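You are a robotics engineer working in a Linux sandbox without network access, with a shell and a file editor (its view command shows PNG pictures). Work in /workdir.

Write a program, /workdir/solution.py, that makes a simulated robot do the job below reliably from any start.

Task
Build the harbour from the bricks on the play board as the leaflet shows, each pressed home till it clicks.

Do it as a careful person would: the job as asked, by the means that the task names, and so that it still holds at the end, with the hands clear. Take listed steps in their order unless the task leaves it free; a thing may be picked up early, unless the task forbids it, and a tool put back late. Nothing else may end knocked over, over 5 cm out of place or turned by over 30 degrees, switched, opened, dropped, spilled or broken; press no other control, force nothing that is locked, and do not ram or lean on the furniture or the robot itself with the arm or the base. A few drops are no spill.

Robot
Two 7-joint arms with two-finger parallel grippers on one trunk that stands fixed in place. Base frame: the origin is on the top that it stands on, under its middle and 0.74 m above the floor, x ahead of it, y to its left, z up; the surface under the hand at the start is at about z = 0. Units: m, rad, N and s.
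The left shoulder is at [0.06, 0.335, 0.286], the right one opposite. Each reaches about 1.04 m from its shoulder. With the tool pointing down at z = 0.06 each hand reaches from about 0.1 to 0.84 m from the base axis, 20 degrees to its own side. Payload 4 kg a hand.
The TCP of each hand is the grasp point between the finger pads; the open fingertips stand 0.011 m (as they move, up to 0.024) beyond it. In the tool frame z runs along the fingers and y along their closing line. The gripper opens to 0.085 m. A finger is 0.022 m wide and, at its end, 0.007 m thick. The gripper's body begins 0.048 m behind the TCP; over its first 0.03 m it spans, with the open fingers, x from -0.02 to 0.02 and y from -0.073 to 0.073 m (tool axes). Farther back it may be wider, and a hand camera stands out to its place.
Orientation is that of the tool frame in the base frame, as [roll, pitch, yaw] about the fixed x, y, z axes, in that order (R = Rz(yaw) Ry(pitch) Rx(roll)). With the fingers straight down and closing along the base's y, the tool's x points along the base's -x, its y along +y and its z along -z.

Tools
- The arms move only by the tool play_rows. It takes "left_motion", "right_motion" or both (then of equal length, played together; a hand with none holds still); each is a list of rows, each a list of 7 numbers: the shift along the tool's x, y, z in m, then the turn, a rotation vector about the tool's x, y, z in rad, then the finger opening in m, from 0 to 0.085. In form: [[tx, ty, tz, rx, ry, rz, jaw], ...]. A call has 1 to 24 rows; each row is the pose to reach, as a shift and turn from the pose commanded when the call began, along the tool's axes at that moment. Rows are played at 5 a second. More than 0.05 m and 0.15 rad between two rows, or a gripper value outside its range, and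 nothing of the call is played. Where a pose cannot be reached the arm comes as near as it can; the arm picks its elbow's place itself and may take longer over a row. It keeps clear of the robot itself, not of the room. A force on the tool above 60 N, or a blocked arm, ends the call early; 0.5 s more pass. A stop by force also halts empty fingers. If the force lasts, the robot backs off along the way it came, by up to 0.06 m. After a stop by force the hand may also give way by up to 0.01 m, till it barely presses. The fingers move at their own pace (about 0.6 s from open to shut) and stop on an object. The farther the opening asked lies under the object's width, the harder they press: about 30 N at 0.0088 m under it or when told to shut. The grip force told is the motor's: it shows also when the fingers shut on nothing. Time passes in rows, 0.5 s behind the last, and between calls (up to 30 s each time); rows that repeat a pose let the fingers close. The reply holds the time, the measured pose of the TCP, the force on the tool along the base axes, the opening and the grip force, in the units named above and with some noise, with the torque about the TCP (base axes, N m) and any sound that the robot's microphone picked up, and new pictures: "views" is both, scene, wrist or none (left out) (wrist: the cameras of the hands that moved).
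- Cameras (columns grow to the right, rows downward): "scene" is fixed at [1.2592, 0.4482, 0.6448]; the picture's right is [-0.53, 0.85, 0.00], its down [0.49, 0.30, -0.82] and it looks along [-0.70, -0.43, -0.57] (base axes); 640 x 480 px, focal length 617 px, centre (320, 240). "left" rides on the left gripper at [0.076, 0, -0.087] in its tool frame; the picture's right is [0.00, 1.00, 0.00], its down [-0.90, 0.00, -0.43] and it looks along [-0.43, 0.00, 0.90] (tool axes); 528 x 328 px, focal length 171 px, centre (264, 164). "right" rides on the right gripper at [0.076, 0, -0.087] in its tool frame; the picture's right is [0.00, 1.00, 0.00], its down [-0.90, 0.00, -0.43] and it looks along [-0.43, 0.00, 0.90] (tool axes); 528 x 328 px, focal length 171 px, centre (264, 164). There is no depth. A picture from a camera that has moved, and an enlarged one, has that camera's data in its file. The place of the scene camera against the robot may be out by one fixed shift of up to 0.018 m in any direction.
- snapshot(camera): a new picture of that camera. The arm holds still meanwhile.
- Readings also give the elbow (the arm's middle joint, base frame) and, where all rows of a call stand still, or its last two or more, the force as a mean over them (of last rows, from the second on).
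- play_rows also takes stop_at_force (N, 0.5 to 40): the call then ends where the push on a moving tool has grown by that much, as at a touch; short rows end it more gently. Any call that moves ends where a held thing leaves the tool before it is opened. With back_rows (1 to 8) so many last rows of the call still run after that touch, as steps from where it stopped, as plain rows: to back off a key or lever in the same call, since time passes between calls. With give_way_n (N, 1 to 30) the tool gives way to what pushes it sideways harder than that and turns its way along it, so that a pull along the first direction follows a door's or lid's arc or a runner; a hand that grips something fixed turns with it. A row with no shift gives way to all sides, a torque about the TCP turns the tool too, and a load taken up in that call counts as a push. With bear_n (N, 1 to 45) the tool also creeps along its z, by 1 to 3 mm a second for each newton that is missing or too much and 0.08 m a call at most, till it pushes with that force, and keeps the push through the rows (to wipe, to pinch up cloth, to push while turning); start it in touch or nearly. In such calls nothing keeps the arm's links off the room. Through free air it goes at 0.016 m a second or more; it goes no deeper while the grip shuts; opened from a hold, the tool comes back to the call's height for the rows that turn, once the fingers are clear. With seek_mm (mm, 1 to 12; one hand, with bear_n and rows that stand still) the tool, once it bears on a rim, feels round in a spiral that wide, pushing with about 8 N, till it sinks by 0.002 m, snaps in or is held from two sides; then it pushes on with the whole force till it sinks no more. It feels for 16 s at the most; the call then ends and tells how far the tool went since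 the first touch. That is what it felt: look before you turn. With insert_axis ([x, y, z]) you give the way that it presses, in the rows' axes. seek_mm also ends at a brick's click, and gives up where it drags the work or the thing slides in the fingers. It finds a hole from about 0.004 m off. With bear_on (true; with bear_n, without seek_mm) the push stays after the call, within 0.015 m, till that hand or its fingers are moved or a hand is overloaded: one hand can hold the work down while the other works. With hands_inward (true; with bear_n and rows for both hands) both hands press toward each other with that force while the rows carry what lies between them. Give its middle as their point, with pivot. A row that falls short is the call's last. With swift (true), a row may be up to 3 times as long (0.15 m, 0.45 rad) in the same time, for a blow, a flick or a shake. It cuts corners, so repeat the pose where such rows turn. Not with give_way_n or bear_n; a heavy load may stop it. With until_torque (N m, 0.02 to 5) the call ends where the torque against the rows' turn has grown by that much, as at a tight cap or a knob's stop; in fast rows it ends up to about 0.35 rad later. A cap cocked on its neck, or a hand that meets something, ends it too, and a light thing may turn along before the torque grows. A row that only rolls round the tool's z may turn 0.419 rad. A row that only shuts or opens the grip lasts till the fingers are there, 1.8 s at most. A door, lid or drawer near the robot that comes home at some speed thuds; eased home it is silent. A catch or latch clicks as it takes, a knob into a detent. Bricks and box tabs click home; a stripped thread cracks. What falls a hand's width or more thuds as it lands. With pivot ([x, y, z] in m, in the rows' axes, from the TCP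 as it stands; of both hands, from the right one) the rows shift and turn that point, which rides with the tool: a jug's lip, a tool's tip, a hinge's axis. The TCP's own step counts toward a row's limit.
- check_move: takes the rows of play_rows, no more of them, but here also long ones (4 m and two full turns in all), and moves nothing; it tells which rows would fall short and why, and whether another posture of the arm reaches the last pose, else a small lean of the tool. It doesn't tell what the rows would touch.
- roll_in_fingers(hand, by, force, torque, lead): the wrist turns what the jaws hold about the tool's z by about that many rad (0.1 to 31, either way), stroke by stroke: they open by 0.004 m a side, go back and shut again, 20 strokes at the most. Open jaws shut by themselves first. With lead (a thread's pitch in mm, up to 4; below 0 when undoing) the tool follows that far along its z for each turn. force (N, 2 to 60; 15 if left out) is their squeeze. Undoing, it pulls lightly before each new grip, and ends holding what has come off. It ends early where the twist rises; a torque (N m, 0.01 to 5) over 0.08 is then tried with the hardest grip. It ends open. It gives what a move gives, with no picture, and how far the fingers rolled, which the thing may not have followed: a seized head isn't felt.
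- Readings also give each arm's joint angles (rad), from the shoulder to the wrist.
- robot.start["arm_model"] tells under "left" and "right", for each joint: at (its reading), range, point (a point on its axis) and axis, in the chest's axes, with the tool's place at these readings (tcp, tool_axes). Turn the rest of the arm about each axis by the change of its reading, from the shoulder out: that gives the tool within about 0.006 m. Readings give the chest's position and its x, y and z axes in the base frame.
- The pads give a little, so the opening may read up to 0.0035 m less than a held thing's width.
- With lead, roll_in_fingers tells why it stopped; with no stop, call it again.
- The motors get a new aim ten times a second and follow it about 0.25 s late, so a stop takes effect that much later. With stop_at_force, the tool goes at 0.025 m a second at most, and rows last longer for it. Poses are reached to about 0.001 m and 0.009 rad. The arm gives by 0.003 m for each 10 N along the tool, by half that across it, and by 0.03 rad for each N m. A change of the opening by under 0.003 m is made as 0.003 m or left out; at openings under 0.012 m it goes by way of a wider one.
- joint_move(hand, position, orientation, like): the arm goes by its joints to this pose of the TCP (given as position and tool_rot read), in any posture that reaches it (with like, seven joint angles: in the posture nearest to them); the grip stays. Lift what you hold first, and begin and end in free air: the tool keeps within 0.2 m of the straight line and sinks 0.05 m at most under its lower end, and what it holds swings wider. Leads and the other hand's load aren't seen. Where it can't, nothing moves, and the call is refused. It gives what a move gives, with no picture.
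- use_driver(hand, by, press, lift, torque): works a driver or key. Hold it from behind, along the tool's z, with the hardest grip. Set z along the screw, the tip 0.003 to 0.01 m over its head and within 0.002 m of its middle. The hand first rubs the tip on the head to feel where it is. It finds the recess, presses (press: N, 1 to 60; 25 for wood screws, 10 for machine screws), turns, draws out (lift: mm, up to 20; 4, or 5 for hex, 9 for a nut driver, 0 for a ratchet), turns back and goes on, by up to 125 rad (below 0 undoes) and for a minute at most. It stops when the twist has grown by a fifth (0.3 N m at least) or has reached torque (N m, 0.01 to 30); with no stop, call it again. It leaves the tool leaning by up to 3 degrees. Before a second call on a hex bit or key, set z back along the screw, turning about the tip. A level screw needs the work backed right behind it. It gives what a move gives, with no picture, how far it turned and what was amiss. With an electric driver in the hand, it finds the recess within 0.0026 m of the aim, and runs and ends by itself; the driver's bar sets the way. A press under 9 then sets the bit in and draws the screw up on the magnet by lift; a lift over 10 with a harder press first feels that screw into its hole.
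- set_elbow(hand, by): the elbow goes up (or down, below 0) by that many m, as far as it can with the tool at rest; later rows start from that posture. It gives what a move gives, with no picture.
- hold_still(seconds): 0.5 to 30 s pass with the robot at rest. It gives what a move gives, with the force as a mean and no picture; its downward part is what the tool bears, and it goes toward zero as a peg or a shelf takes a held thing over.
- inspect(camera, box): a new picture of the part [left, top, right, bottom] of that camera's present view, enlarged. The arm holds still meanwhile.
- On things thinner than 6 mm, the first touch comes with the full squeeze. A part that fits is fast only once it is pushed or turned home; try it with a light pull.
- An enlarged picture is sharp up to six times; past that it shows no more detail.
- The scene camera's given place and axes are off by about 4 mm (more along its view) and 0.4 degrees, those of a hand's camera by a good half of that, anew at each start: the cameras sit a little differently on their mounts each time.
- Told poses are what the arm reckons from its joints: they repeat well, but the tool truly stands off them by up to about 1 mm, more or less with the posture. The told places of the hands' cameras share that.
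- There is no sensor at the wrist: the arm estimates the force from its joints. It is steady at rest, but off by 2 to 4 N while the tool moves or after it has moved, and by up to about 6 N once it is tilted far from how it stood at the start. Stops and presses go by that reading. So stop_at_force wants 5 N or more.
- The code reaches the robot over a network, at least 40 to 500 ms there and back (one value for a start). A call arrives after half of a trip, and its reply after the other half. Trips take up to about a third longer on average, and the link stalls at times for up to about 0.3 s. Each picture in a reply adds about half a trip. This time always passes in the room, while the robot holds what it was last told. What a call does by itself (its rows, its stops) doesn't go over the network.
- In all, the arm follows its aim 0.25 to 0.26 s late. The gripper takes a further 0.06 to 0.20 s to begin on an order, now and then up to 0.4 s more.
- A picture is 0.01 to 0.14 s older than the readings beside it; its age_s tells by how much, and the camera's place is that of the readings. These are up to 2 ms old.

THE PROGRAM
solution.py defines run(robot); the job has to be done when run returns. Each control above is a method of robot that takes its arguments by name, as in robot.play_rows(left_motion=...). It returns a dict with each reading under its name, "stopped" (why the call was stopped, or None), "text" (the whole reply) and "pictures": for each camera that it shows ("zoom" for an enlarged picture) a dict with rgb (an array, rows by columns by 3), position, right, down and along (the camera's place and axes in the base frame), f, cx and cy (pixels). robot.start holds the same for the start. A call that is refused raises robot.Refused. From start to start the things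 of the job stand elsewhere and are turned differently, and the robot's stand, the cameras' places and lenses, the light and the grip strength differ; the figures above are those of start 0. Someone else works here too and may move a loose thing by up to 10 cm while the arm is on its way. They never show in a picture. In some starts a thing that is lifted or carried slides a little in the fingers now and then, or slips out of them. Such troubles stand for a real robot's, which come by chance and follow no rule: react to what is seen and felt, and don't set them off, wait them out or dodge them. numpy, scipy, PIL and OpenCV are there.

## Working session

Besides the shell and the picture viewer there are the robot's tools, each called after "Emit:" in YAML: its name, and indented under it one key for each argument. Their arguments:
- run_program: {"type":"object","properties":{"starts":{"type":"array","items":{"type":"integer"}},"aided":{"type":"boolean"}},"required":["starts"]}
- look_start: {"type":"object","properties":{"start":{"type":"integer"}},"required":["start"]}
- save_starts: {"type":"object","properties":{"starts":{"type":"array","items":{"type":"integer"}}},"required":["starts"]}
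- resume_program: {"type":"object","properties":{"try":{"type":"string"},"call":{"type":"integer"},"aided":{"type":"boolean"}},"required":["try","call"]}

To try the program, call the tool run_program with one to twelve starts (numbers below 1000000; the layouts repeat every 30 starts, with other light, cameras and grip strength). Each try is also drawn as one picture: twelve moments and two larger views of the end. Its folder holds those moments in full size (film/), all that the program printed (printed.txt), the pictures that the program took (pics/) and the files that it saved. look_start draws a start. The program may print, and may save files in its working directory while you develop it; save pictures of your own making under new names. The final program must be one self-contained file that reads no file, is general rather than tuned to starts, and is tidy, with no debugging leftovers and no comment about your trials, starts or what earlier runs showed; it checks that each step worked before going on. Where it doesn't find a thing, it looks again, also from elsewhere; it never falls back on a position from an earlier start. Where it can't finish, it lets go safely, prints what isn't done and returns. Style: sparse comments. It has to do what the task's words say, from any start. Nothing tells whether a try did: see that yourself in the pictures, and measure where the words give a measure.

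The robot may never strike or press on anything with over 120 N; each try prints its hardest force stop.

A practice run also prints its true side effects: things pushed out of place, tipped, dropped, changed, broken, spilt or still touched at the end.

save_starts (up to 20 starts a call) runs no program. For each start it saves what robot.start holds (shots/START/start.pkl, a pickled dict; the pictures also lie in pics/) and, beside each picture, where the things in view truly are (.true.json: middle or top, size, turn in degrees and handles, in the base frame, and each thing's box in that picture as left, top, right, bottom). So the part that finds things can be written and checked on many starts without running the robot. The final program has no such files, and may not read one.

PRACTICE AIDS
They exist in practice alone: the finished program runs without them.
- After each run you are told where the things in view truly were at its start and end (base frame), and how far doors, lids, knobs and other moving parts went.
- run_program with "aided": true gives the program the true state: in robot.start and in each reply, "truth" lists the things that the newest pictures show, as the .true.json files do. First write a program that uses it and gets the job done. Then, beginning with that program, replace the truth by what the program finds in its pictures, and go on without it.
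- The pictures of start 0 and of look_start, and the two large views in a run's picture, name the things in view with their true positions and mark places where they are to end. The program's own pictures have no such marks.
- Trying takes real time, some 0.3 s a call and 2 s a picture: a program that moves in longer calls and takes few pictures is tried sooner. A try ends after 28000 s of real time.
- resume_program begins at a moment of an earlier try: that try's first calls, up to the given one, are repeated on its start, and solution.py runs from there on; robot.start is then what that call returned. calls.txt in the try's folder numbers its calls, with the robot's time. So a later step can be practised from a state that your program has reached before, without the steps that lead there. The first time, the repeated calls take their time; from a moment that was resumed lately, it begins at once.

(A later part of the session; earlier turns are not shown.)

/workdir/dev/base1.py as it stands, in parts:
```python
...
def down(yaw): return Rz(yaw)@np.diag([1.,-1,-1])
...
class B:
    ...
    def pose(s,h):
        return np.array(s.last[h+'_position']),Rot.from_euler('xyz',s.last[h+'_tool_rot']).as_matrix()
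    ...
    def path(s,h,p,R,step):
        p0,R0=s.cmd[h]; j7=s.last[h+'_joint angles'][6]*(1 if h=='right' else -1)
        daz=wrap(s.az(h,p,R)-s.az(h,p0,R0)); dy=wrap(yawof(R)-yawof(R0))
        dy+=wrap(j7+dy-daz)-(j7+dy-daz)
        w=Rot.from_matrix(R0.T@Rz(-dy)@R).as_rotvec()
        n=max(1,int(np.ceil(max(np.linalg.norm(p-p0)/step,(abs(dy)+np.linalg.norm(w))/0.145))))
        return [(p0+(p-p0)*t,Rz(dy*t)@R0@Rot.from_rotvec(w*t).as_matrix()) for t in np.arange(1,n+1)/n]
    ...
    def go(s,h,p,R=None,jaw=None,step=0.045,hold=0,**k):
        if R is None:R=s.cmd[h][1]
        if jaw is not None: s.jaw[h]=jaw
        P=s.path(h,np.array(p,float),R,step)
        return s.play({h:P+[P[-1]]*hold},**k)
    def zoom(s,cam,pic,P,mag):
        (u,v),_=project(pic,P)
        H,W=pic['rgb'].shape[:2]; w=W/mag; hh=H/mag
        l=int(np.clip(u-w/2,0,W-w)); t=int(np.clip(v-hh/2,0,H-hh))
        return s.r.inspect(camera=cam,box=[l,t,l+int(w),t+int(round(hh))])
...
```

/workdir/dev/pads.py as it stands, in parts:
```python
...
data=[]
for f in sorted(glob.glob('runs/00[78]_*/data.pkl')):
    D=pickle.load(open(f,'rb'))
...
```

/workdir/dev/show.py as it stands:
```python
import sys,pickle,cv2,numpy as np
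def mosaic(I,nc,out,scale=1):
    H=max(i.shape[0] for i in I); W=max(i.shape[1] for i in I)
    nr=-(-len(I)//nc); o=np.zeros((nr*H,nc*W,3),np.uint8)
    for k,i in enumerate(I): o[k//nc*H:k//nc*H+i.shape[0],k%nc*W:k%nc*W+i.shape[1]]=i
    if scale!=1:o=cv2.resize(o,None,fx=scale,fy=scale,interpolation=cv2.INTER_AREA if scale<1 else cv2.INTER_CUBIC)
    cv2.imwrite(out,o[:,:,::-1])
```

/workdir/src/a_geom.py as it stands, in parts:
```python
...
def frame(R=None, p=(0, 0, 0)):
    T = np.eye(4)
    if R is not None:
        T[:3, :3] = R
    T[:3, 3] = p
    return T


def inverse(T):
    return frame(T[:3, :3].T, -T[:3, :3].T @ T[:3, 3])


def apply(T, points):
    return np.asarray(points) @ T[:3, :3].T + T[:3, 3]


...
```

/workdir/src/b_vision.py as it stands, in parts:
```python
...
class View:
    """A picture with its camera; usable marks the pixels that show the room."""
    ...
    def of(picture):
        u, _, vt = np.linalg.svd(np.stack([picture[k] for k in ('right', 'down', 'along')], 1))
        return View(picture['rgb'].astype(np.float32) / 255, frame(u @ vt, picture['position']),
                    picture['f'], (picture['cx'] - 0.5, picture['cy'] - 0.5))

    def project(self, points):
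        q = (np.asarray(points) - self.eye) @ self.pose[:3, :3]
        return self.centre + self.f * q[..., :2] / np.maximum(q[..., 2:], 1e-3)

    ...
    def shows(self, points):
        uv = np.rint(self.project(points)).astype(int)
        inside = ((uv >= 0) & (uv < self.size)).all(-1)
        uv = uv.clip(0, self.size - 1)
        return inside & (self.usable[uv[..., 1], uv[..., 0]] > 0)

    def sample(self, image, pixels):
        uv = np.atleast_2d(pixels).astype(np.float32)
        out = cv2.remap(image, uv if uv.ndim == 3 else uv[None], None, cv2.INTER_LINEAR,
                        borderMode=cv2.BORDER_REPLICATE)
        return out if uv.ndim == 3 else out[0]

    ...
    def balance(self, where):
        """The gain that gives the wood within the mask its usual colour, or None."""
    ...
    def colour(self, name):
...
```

View /workdir/v/l.png

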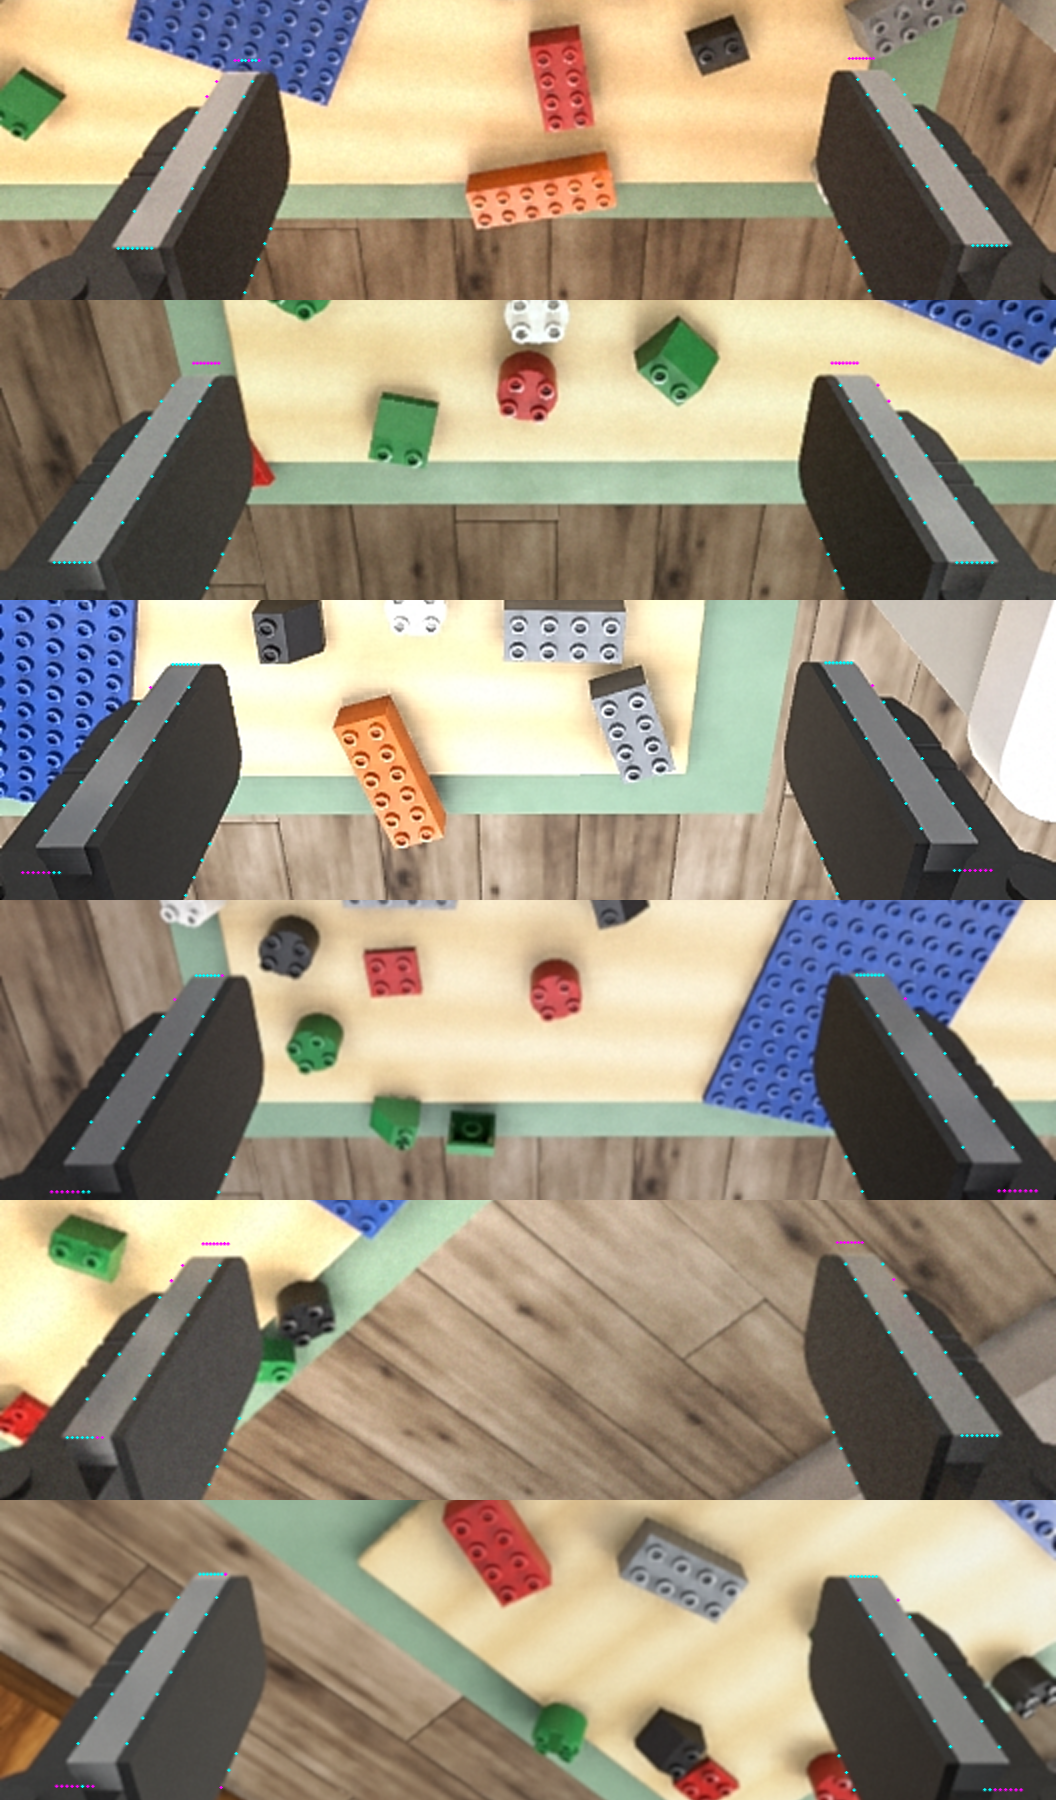

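```bash
cd /workdir && sed -i 's/^P=dict(.*/P=dict(a=0.00175,b=0.0070,tip=0.011,L=0.0335,x=0.011,back=0.00025,xb=0.011)/' dev/pads.py && python3 dev/pads.py
```

```text
{'a': 1.75, 'b': 7.0, 'tip': 11.0, 'L': 33.5, 'x': 11.0, 'back': 0.25, 'xb': 11.0} 0.84 [-0.55 -0.04 -4.02] [1.97 1.49 2.18] [ 1.2   0.05 -0.07 -0.06 -0.12]
{'a': 1.75, 'b': 7.0, 'tip': 11.0, 'L': 34.1, 'x': 11.0, 'back': 0.25, 'xb': 11.0} 0.9 [-0.56 -0.05 -3.4 ] [1.97 1.5  2.12] [ 0.09  0.01 -0.03 -0.06 -0.12]
{'a': 1.75, 'b': 7.0, 'tip': 11.0, 'L': 34.4, 'x': 11.0, 'back': 0.25, 'xb': 11.0} 0.912 [-0.58 -0.05 -3.08] [1.97 1.5  2.11] [-0.17 -0.01  0.01 -0.04 -0.12]
{'a': 1.75, 'b': 7.0, 'tip': 11.0, 'L': 34.4, 'x': 11.0, 'back': 0.25, 'xb': 11.0} 0.912 [-0.58 -0.05 -3.08] [1.97 1.5  2.11] [-0.17 -0.01  0.01 -0.04 -0.12]
007_start0/ 0.0853 [-2.2  3.5  0.4] 0.92 [ 0.1 -0.  -0.1 -0.1 -0.1]
007_start0/ 0.0853 [ 0.7 -1.2 -4.1] 0.91 [-0.1 -0.   0.   0.  -0. ]
007_start27 0.0853 [ 1.2 -3.1 -3.1] 0.92 [-0.2  0.1  0.1  0.1 -0.1]
007_start27 0.0853 [ 0.9  0.8 -4.9] 0.92 [-0.6 -0.1  0.1 -0.1 -0.2]
007_start5/ 0.0851 [ 2.6 -0.1 -2.4] 0.83 [-0.7 -0.1  0.1 -0.1 -0.3]
007_start5/ 0.0851 [-0.   0.6 -4.1] 0.93 [-0.  -0.  -0.  -0.1 -0.3]
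008_start1/ 0.0851 [-0.9 -1.9 -3.9] 0.9 [-0.4  0.1  0.   0.  -0.2]
008_start1/ 0.0851 [-0.3 -0.8 -2.3] 0.87 [-1.1  0.   0.  -0.1 -0.2]
008_start11 0.0851 [ 1.9 -2.6 -4.2] 0.94 [-0.2 -0.  -0.  -0.1 -0.4]
008_start11 0.0851 [-3.1  0.9 -0.1] 0.93 [-0.2  0.1  0.   0.1  0. ]
008_start12 0.0853 [-1.6  1.7 -4.4] 0.94 [-0.3  0.1  0.1  0.1 -0.1]
008_start12 0.0853 [-2.2 -0.1 -3.7] 0.93 [-0.2 -0.2  0.1 -0.2 -0.4]
008_start16 0.0853 [ 1.4  2.2 -0.3] 0.84 [ 0.1 -0.  -0.1 -0.  -0.1]
008_start16 0.0853 [-0.6 -1.5 -3.9] 0.93 [ 0.3  0.1 -0.1 -0.   0. ]
008_start2/ 0.0851 [ 1.   1.3 -5.4] 0.92 [-0.5  0.1  0.1  0.1 -0.1]
008_start2/ 0.0851 [ 1.3  2.6 -2.1] 0.93 [-0.  -0.   0.  -0.2 -0.4]
008_start20 0.0853 [-0.7 -1.1 -6.7] 0.84 [ 0.1  0.1 -0.  -0.  -0.2]
008_start20 0.0853 [-1.2 -1.3 -4.8] 0.92 [-0.5 -0.1  0.1 -0.1 -0.1]
008_start24 0.0853 [ 1.4 -0.7 -6.6] 0.92 [-0.2  0.1  0.   0.2 -0.1]
008_start24 0.0853 [-1.3 -0.1 -0.2] 0.91 [-0.3  0.1  0.   0.1 -0. ]
008_start26 0.0851 [-1.8  1.1 -4.5] 0.93 [-0.4 -0.1  0.1 -0.  -0.3]
008_start26 0.0851 [ 0.3 -0.4 -1.3] 0.93 [-0.  -0.   0.  -0.1 -0.1]
008_start3/ 0.0851 [-1.9  0.3 -5.5] 0.96 [ 0.3 -0.1 -0.1 -0.3 -0.1]
008_start3/ 0.0851 [ 2.6  0.3 -5.9] 0.93 [ 0.2  0.1 -0.   0.  -0.1]
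008_start4/ 0.0853 [-6.   0.9  0.6] 0.89 [-0.2 -0.1  0.  -0.1 -0.1]
008_start4/ 0.0853 [-0.8 -2.  -2.4] 0.94 [-0.2 -0.1  0.1 -0.  -0.1]
008_start6/ 0.0851 [ 1.   0.7 -2.9] 0.88 [-0.1  0.1 -0.1  0.1 -0.1]
008_start6/ 0.0851 [-2.2  0.1 -0.7] 0.88 [ 0.1 -0.  -0.1 -0.1 -0.1]
008_start8/ 0.0853 [-3.8 -1.7 -3.2] 0.93 [-0.1 -0.1  0.  -0.2 -0.3]
008_start8/ 0.0853 [-3.   0.1  0.5] 0.93 [-0.2  0.1  0.   0.1 -0. ]
{'a': 1.75, 'b': 7.0, 'tip': 11.0, 'L': 34.4, 'x': 11.0, 'back': 0.25, 'xb': 11.0} 0.912 [-0.58 -0.05 -3.08] [1.97 1.5  2.11] [-0.17 -0.01  0.01 -0.04 -0.12]
```

```bash
cd /workdir
cat > dev/env.py <<'E'
import sys,glob,time; sys.path.insert(0,'dev')
from fit1 import *
def ortho(v,B,z,res=0.002,ex=0.56,ey=0.42):
    gx,gy=np.meshgrid(np.arange(-ex,ex,res),np.arange(-ey,ey,res))
    P=apply(B,np.stack([-gy,-gx,np.full_like(gx,z)],-1))
    o=v.sample(v.rgb,v.project(P)); o[~v.shows(P)]=0
    return (o*255).clip(0,255).astype(np.uint8)
I=[]
for f in sorted(glob.glob('runs/00[78]_*/data.pkl')):
    D=pickle.load(open(f,'rb')); c,u,w=D['board']; B=frame(np.c_[w,u,Z],c)
    W=[View.of(p['pic']) for p in D['pics'] if p['tag']=='wide']
    a,b=ortho(W[0],B,0.0),ortho(W[1],B,0.0); n=a.shape[1]//2
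    o=np.hstack([a[:,:n],b[:,n:]]).copy()
    cv2.putText(o,f[14:16],(10,30),0,1,(255,255,0),2)
    for y in (-.16,.16,-.25,-.3): cv2.line(o,(0,int((0.42-y)/.002)),(20,int((0.42-y)/.002)),(255,0,0))
    I.append(o)
mosaic(I[:12],3,'v/l.png')
E
python3 dev/env.py
```

```text
(no output)
```

View /workdir/v/l.png

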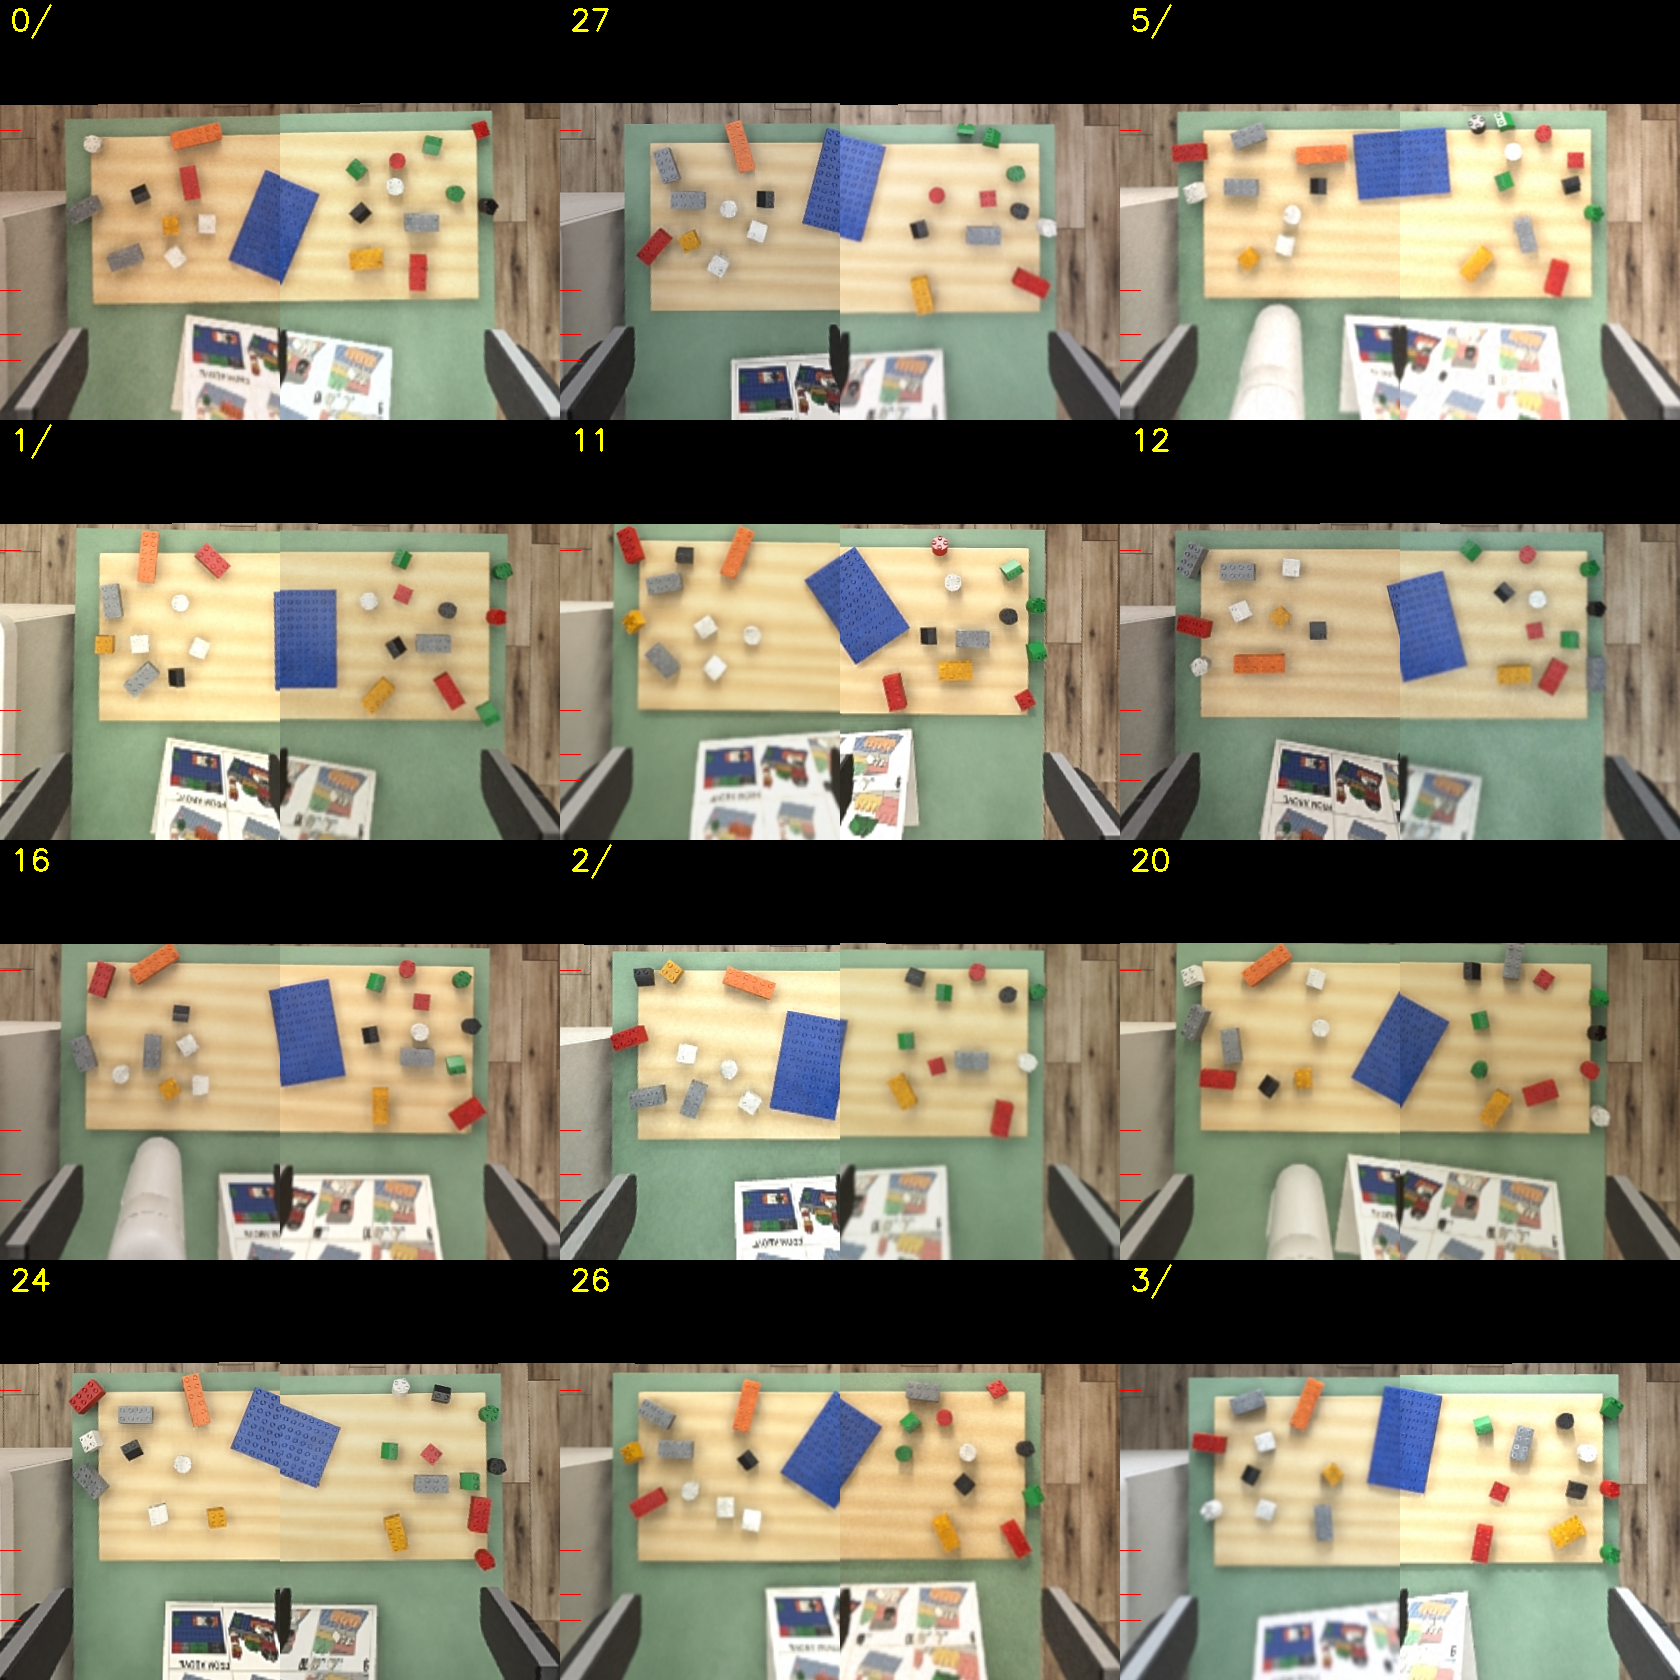

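```bash
cd /workdir && cat > dev/env2.py <<'E'
import sys,glob,time; sys.path.insert(0,'dev')
from fit1 import *
D=pickle.load(open('runs/008_start3/data.pkl','rb')); c,u,w=D['board']; B=frame(np.c_[w,u,Z],c)
V=[View.of(p['pic']) for p in D['pics'] if p['tag'] in('wide','near') and p['hand']=='left']+[View.of(D['start']['pictures']['left'])]
for v in V: print(apply(inverse(B),v.eye).round(3))
I=[]
for z in (0,0.10,0.14,0.18):
  for v in V:
    res=.001
    gu,gv=np.meshgrid(np.arange(0.65,0.3,-res),np.arange(0.22,-0.15,-res))
    P=apply(B,np.stack([gv,gu,np.full_like(gu,z)],-1))
    o=v.sample(v.rgb,v.project(P)); o[~v.shows(P)]=0; o=(o*255).clip(0,255).astype(np.uint8)
    for uu in (.4,.45,.5): cv2.line(o,(int((.65-uu)/res),0),(int((.65-uu)/res),400),(255,0,0))
    cv2.putText(o,str(z),(5,25),0,.8,(255,255,0),2); I.append(o)
mosaic(I,len(V),'v/l.png')
E
python3 dev/env2.py
```

```text
[0.067 0.209 0.447]
[-0.045  0.376  0.287]
[0.084 0.38  0.287]
[-0.234  0.238  0.412]
```

View /workdir/v/l.png

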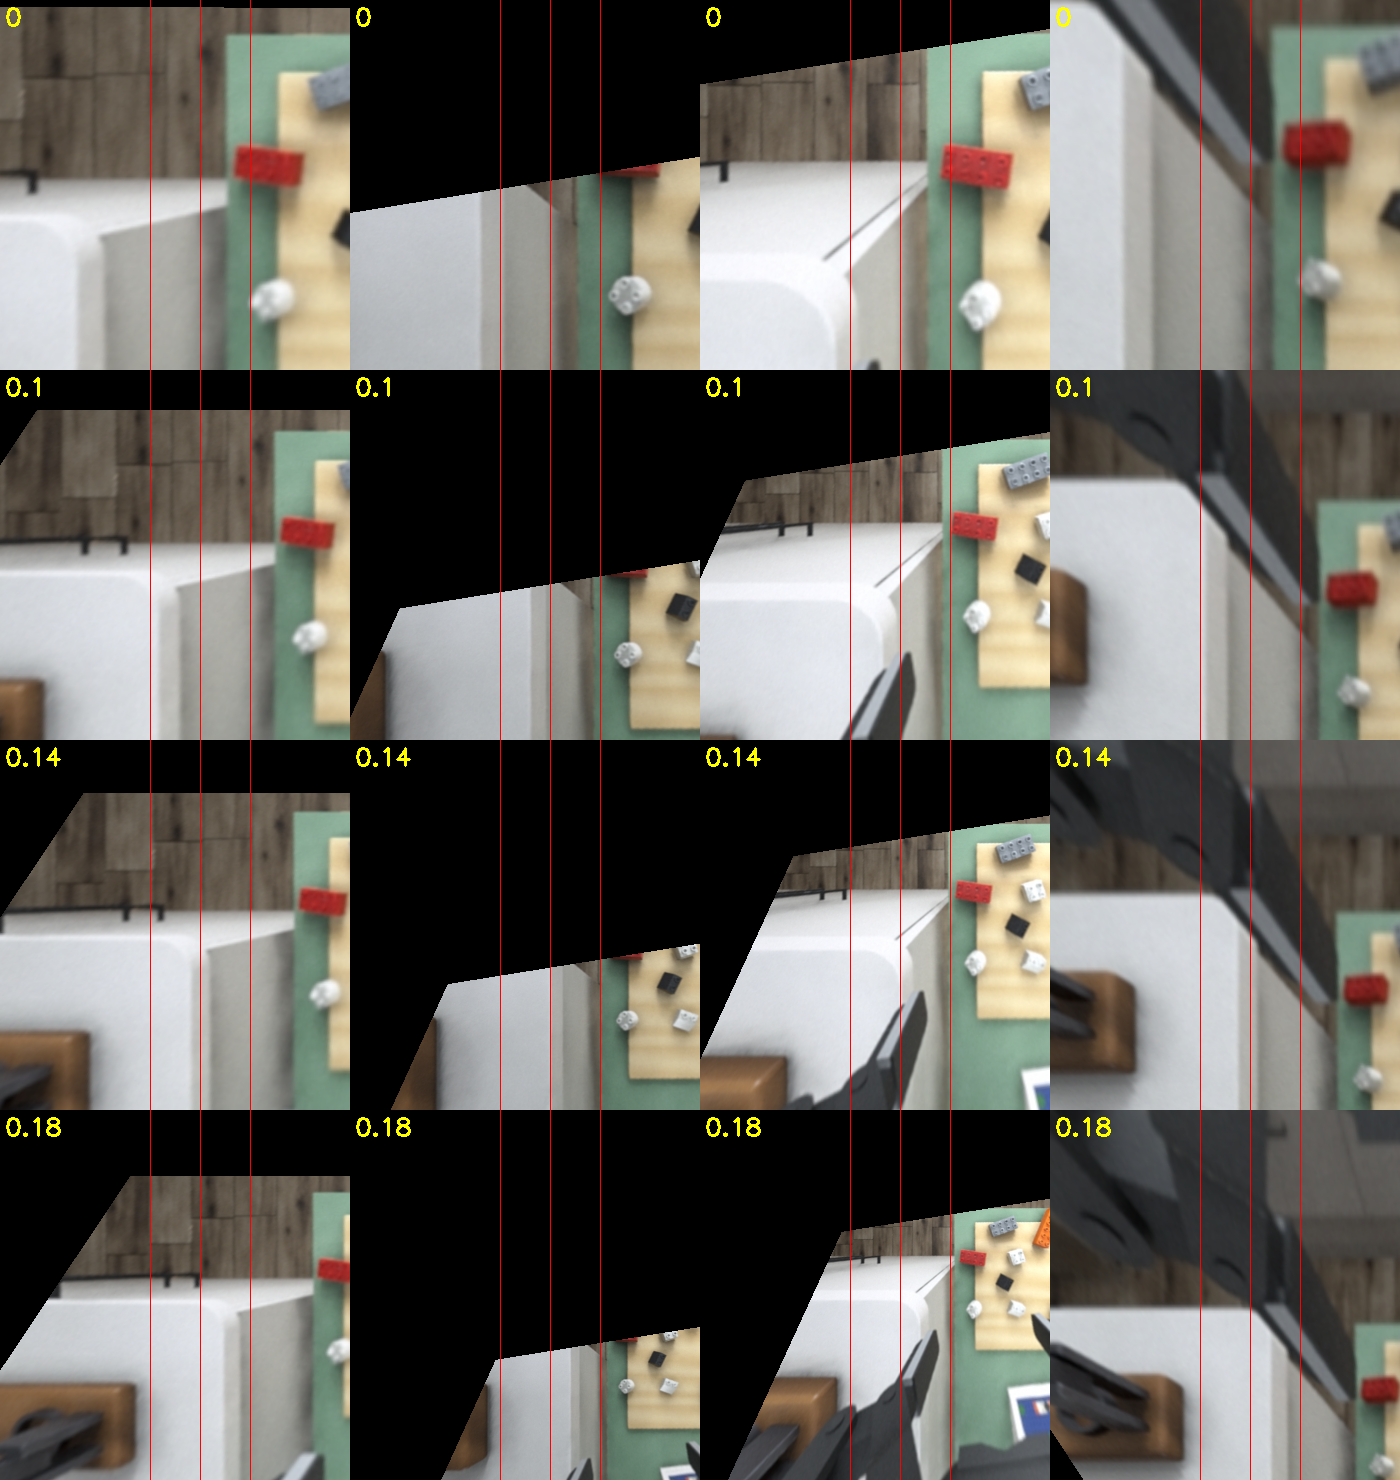

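```bash
cd /workdir
python3 - <<'E'
import sys; sys.path.insert(0,'dev')
from show import *
import glob,json
F=[]
for f in sorted(glob.glob('runs/00[3-6]*/pics/*zoom.json')):
    j=json.load(open(f))
    if j['position'][0]>1.0: F.append(f); print(f,j['f'])
mosaic([cv2.imread(f[:-4]+'png')[:,:,::-1] for f in F][:6],3,'v/l.png')
E
```

```text
runs/003_start0/pics/002_zoom.json 1288.3
runs/003_start0/pics/003_zoom.json 3570.1
runs/003_start0/pics/004_zoom.json 3570.1
runs/003_start0/pics/005_zoom.json 3570.1
runs/003_start0/pics/006_zoom.json 3570.1
runs/003_start0/pics/007_zoom.json 3570.1
runs/003_start0/pics/008_zoom.json 3570.1
runs/003_start0/pics/009_zoom.json 3570.1
runs/003_start0/pics/011_zoom.json 3570.1
runs/003_start0/pics/012_zoom.json 3570.1
runs/004_start0/pics/024_zoom.json 3704.0
```

View /workdir/v/l.png

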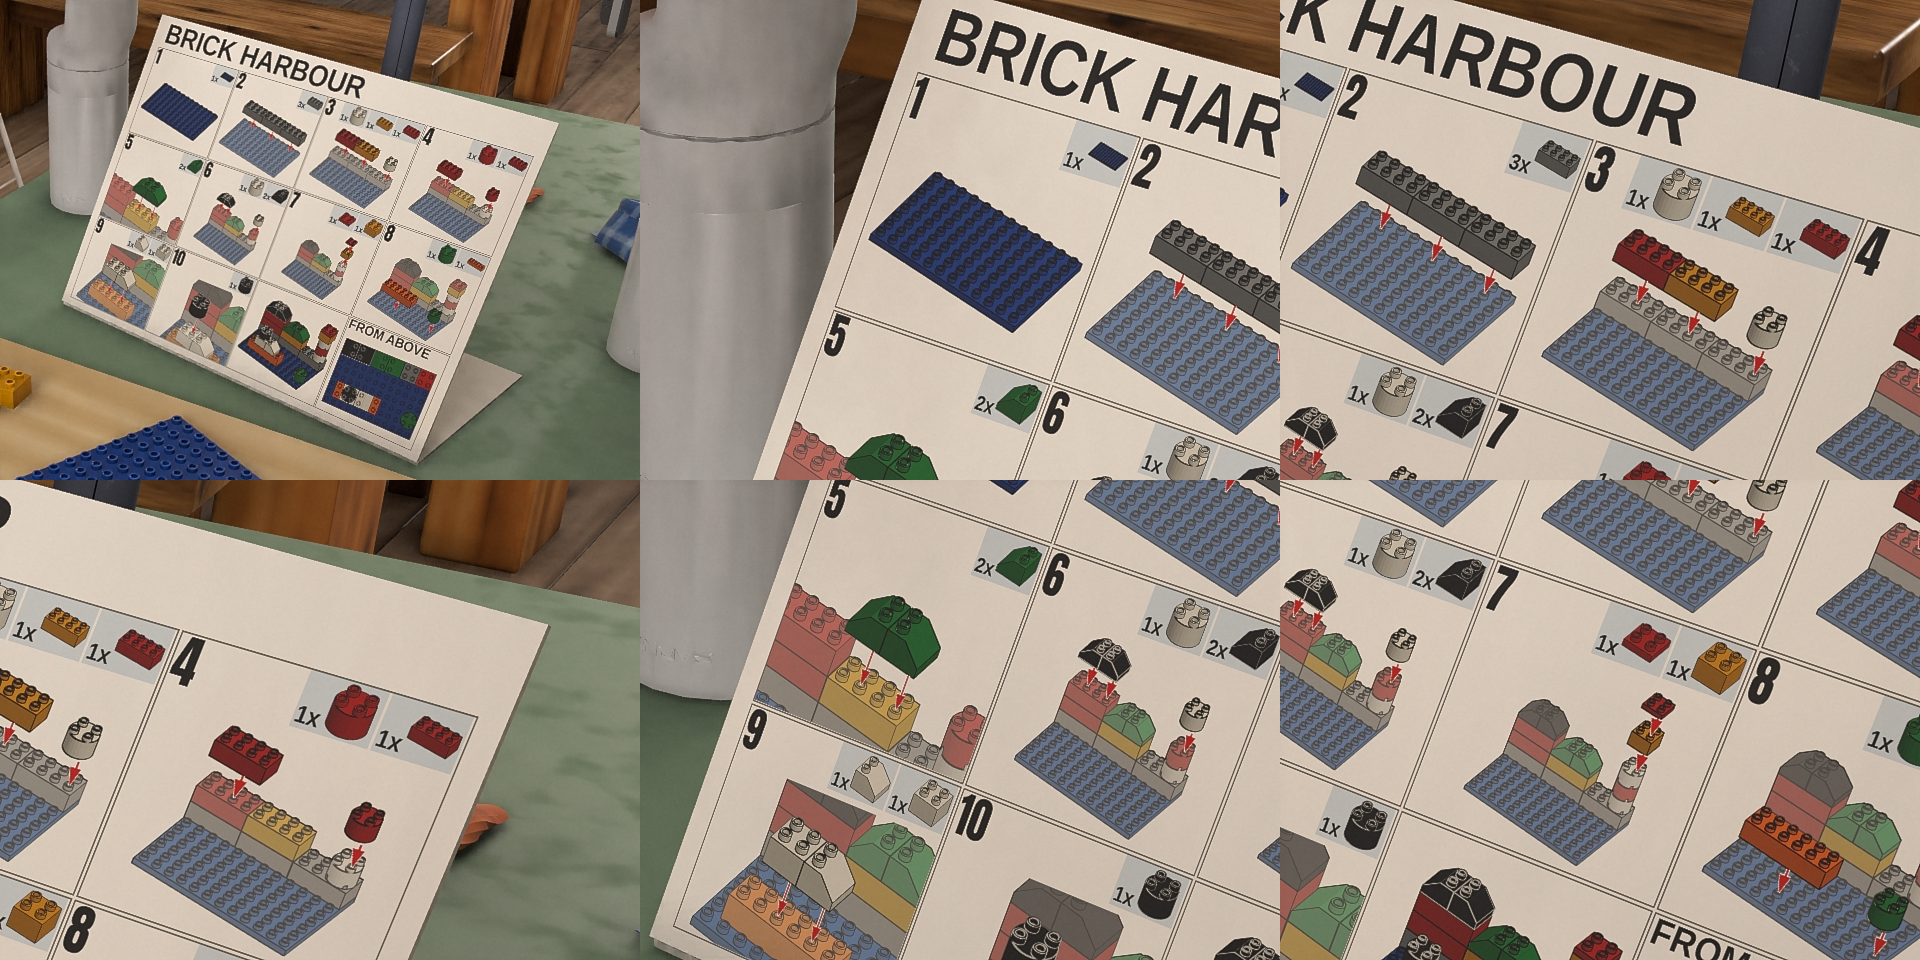

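```bash
cd /workdir && cp dev/base1.py solution.py && cat >> solution.py <<'E'
def run(robot):
    b=B(robot); b.quiet=True; D=[]
    sc=robot.start['pictures']['scene']
    p=np.array([0.62,0.10,0.20]); d=sc['position']-p; az=np.arctan2(d[1],d[0])
    b.go('right',[0.33,-0.33,0.36],down(0))
    for yaw,jaws in ((az,(0.085,0.046,0.032,0.0)),(az-np.pi/2,(0.032,))):
        for j in jaws:
            b.go('left',p,down(yaw),jaw=j,hold=4)
            z=b.zoom('scene',sc,p+[0,0,0.07],2.2)['pictures']['zoom']
            D.append((z,b.pose('left'),b.last['left_opening']))
    pickle.dump(D,open('data.pkl','wb'))
    print(robot.start['arm_model']['left'])
E
```

```text
(no output)
```

Emit:
run_program:
  starts: [0]
  aided: true

```text
start 0: the program ran to its end; ended at 26 s after 13 calls; force stops 0; side effects: none; picture: runs/009_start0/film.png
truly, at the start (base frame, m): blue base plate middle [0.537, 0.02, 0.014], turned -23.0 degrees; grey two-by-four brick middle [0.485, 0.316, 0.021], turned -70.0 degrees; grey two-by-four brick middle [0.543, -0.272, 0.021], turned 89.0 degrees; grey two-by-four brick middle [0.578, 0.395, 0.019], turned -64.0 degrees; red two-by-four brick middle [0.627, 0.19, 0.021], turned -171.0 degrees; yellow two-by-four brick middle [0.474, -0.167, 0.021], turned 94.0 degrees; white round brick middle [0.704, 0.374, 0.021], turned -91.0 degrees; red two-by-four brick middle [0.448, -0.264, 0.021], turned 177.0 degrees; red round brick middle [0.66, -0.228, 0.021], turned 166.0 degrees; green two-by-two sloped brick middle [0.645, -0.15, 0.021], turned 135.0 degrees; green two-by-two sloped brick middle [0.689, -0.295, 0.021], turned 167.0 degrees; black two-by-two sloped brick middle [0.562, -0.157, 0.021],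 turned -137.0 degrees; black two-by-two sloped brick middle [0.607, 0.286, 0.021], turned 23.0 degrees; white round brick middle [0.612, -0.223, 0.021], turned 92.0 degrees; yellow two-by-two brick middle [0.545, 0.228, 0.021], turned -86.0 degrees; red two-by-two building plate middle [0.72, -0.393, 0.01], turned -72.0 degrees
truly, at the end (base frame, m): blue base plate middle [0.537, 0.02, 0.014], turned -23.0 degrees; grey two-by-four brick middle [0.485, 0.316, 0.021], turned -70.0 degrees; grey two-by-four brick middle [0.543, -0.272, 0.021], turned 89.0 degrees; grey two-by-four brick middle [0.578, 0.395, 0.019], turned -64.0 degrees; red two-by-four brick middle [0.627, 0.19, 0.021], turned -171.0 degrees; yellow two-by-four brick middle [0.474, -0.167, 0.021], turned 94.0 degrees; white round brick middle [0.704, 0.374, 0.021], turned -91.0 degrees; red two-by-four brick middle [0.448, -0.264, 0.021], turned 177.0 degrees; red round brick middle [0.66, -0.228, 0.021], turned 166.0 degrees; green two-by-two sloped brick middle [0.645, -0.15, 0.021], turned 135.0 degrees; green two-by-two sloped brick middle [0.689, -0.295, 0.021], turned 167.0 degrees; black two-by-two sloped brick middle [0.562, -0.157, 0.021], turned -137.0 degrees; black two-by-two sloped brick middle [0.607, 0.286, 0.021], turned 23.0 degrees; white round brick middle [0.612, -0.223, 0.021], turned 92.0 degrees; yellow two-by-two brick middle [0.545, 0.228, 0.021], turned -86.0 degrees; red two-by-two building plate middle [0.72, -0.393, 0.01], turned -72.0 degrees
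{'at': [-0.09076, 0.25918, -0.63425, 1.51861, 0.15341, 1.41529, 2.59007], 'range': [[-3.05433, 3.05433], [-2.19911, 2.19911], [-3.05433, 3.05433], [0.03491, 2.53073], [-3.05433, 3.05433], [-2.04204, 2.04204], [-3.05433, 3.05433]], 'point': [[0.06, 0.33, -0.1283], [0.0595, 0.3354, 0.0], [0.1126, 0.3466, 0.2034], [0.1632, 0.346, 0.4077], [0.3354, 0.2327, 0.3762], [0.4244, 0.1777, 0.3597], [0.4241, 0.1775, 0.1923]], 'axis': [[0.0, 0.0, -1.0], [-0.0906, 0.9959, 0.0], [0.2553, 0.0232, 0.9666], [0.4975, 0.8541, -0.1519], [0.8413, -0.5177, -0.1557], [0.524, 0.8517, -0.0011], [-0.0013, -0.0004, -1.0]], 'slides': [False, False, False, False, False, False, False], 'tcp': [0.4239, 0.1774, 0.0502], 'tool_axes': [[-1.0, 0.0, 0.0013], [0.0, 1.0, -0.0004], [-0.0013, -0.0004, -1.0]]}
```

```bash
cd /workdir && cat > dev/grip.py <<'E'
import sys,glob,time; sys.path.insert(0,'dev')
from fit1 import *
D=pickle.load(open('runs/009_start0/data.pkl','rb'))
I=[]
for k,(z,(p,R),o) in enumerate(D):
    v=View.of(z); T=frame(R,p); res=.0005
    a,h=np.meshgrid(np.arange(-.12,.12,res),np.arange(-.2,.04,res))
    P=apply(T,np.stack([0*a,a,h] if k<4 else [a,0*a,h],-1))
    im=(v.sample(v.rgb,v.project(P))**.6*255).clip(0,255).astype(np.uint8)
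    for g in range(0,480,40):
        cv2.line(im,(g,0),(g,480),(255,0,0) if g==240 else (0,200,255),1); cv2.line(im,(0,g),(480,g),(255,0,0) if g==400 else (0,200,255),1)
    I.append(im); print(o,apply(inverse(T),v.eye))
mosaic(I,3,'v/l.png',1.25)
E
python3 dev/grip.py
```

```text
0.0853 [ 7.26780438e-01  1.79832262e-04 -4.46354424e-01]
0.0464 [ 7.26732584e-01  2.67638344e-04 -4.46354277e-01]
0.0324 [ 7.26732584e-01  2.67638344e-04 -4.46354277e-01]
0.0 [ 7.26732584e-01  2.67638344e-04 -4.46354277e-01]
0.032 [ 0.00113471 -0.72842585 -0.44344043]
```

View /workdir/v/l.png

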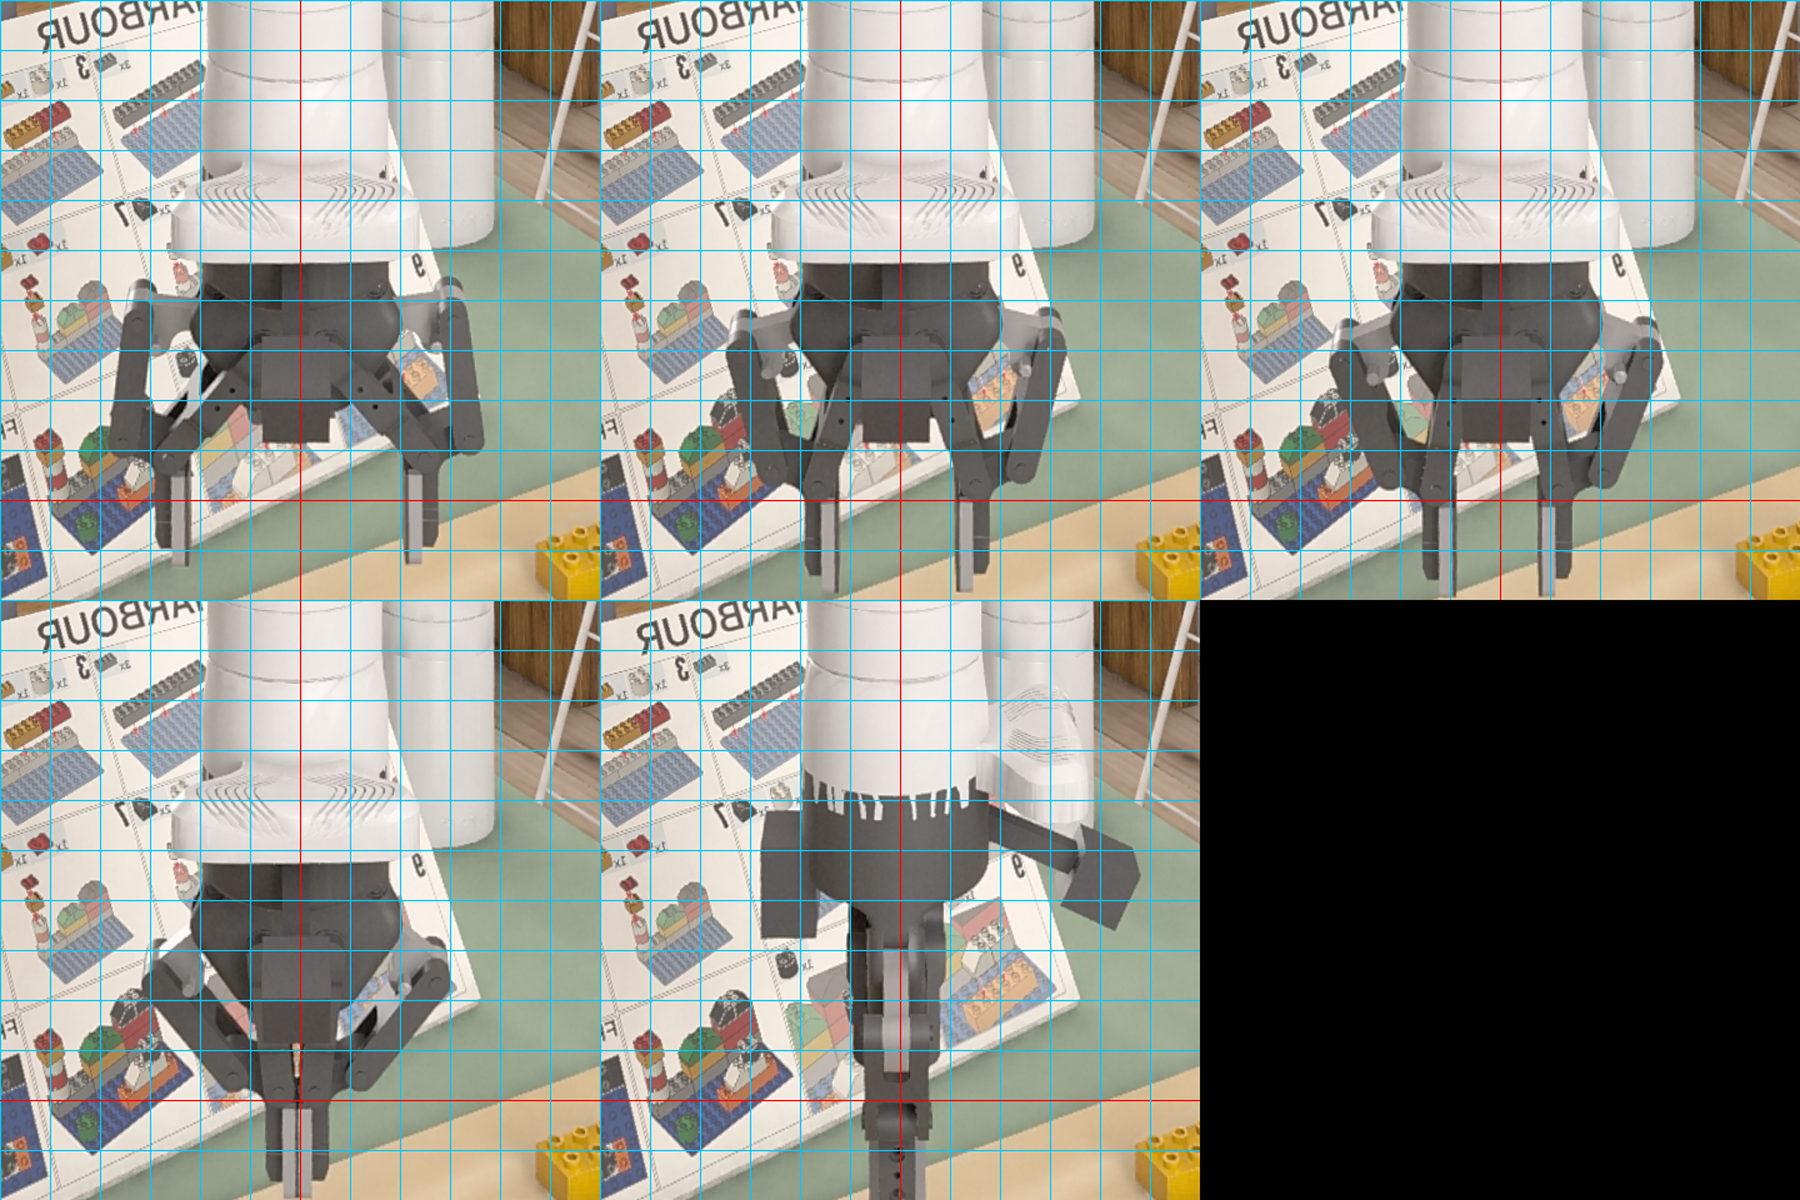

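```bash
cd /workdir && cat > dev/masks.py <<'E'
import sys,glob,time; sys.path.insert(0,'dev')
from fit1 import *
I=[]
COL={'wood':(120,100,60),'mat':(40,90,70),'blue':(0,0,255),'red':(255,0,0),'orange':(255,128,0),'yellow':(255,255,0),'green':(0,255,0),'white':(255,255,255),'grey':(150,150,200),'black':(120,0,160)}
for name,k in (('007_start5',14),('008_start11',11),('008_start1',3),('008_start24',5),('008_start2',4),('007_start0',4),('008_start12',16),('007_start27',11)):
    D=pickle.load(open(f'runs/{name}/data.pkl','rb'))
    v=View.of([p for p in D['pics'] if p['tag']=='tile'][k]['pic'])
    g=v.balance(np.ones_like(v.usable)); raw=(v.rgb*255).astype(np.uint8); v.rgb*=g
    o=np.zeros_like(raw)
    for c,rgb in COL.items(): o[v.colour(c)>0]=rgb
    I+=[raw,o]
mosaic(I,4,'v/l.png',.85)
E
python3 dev/masks.py
```

```text
(no output)
```

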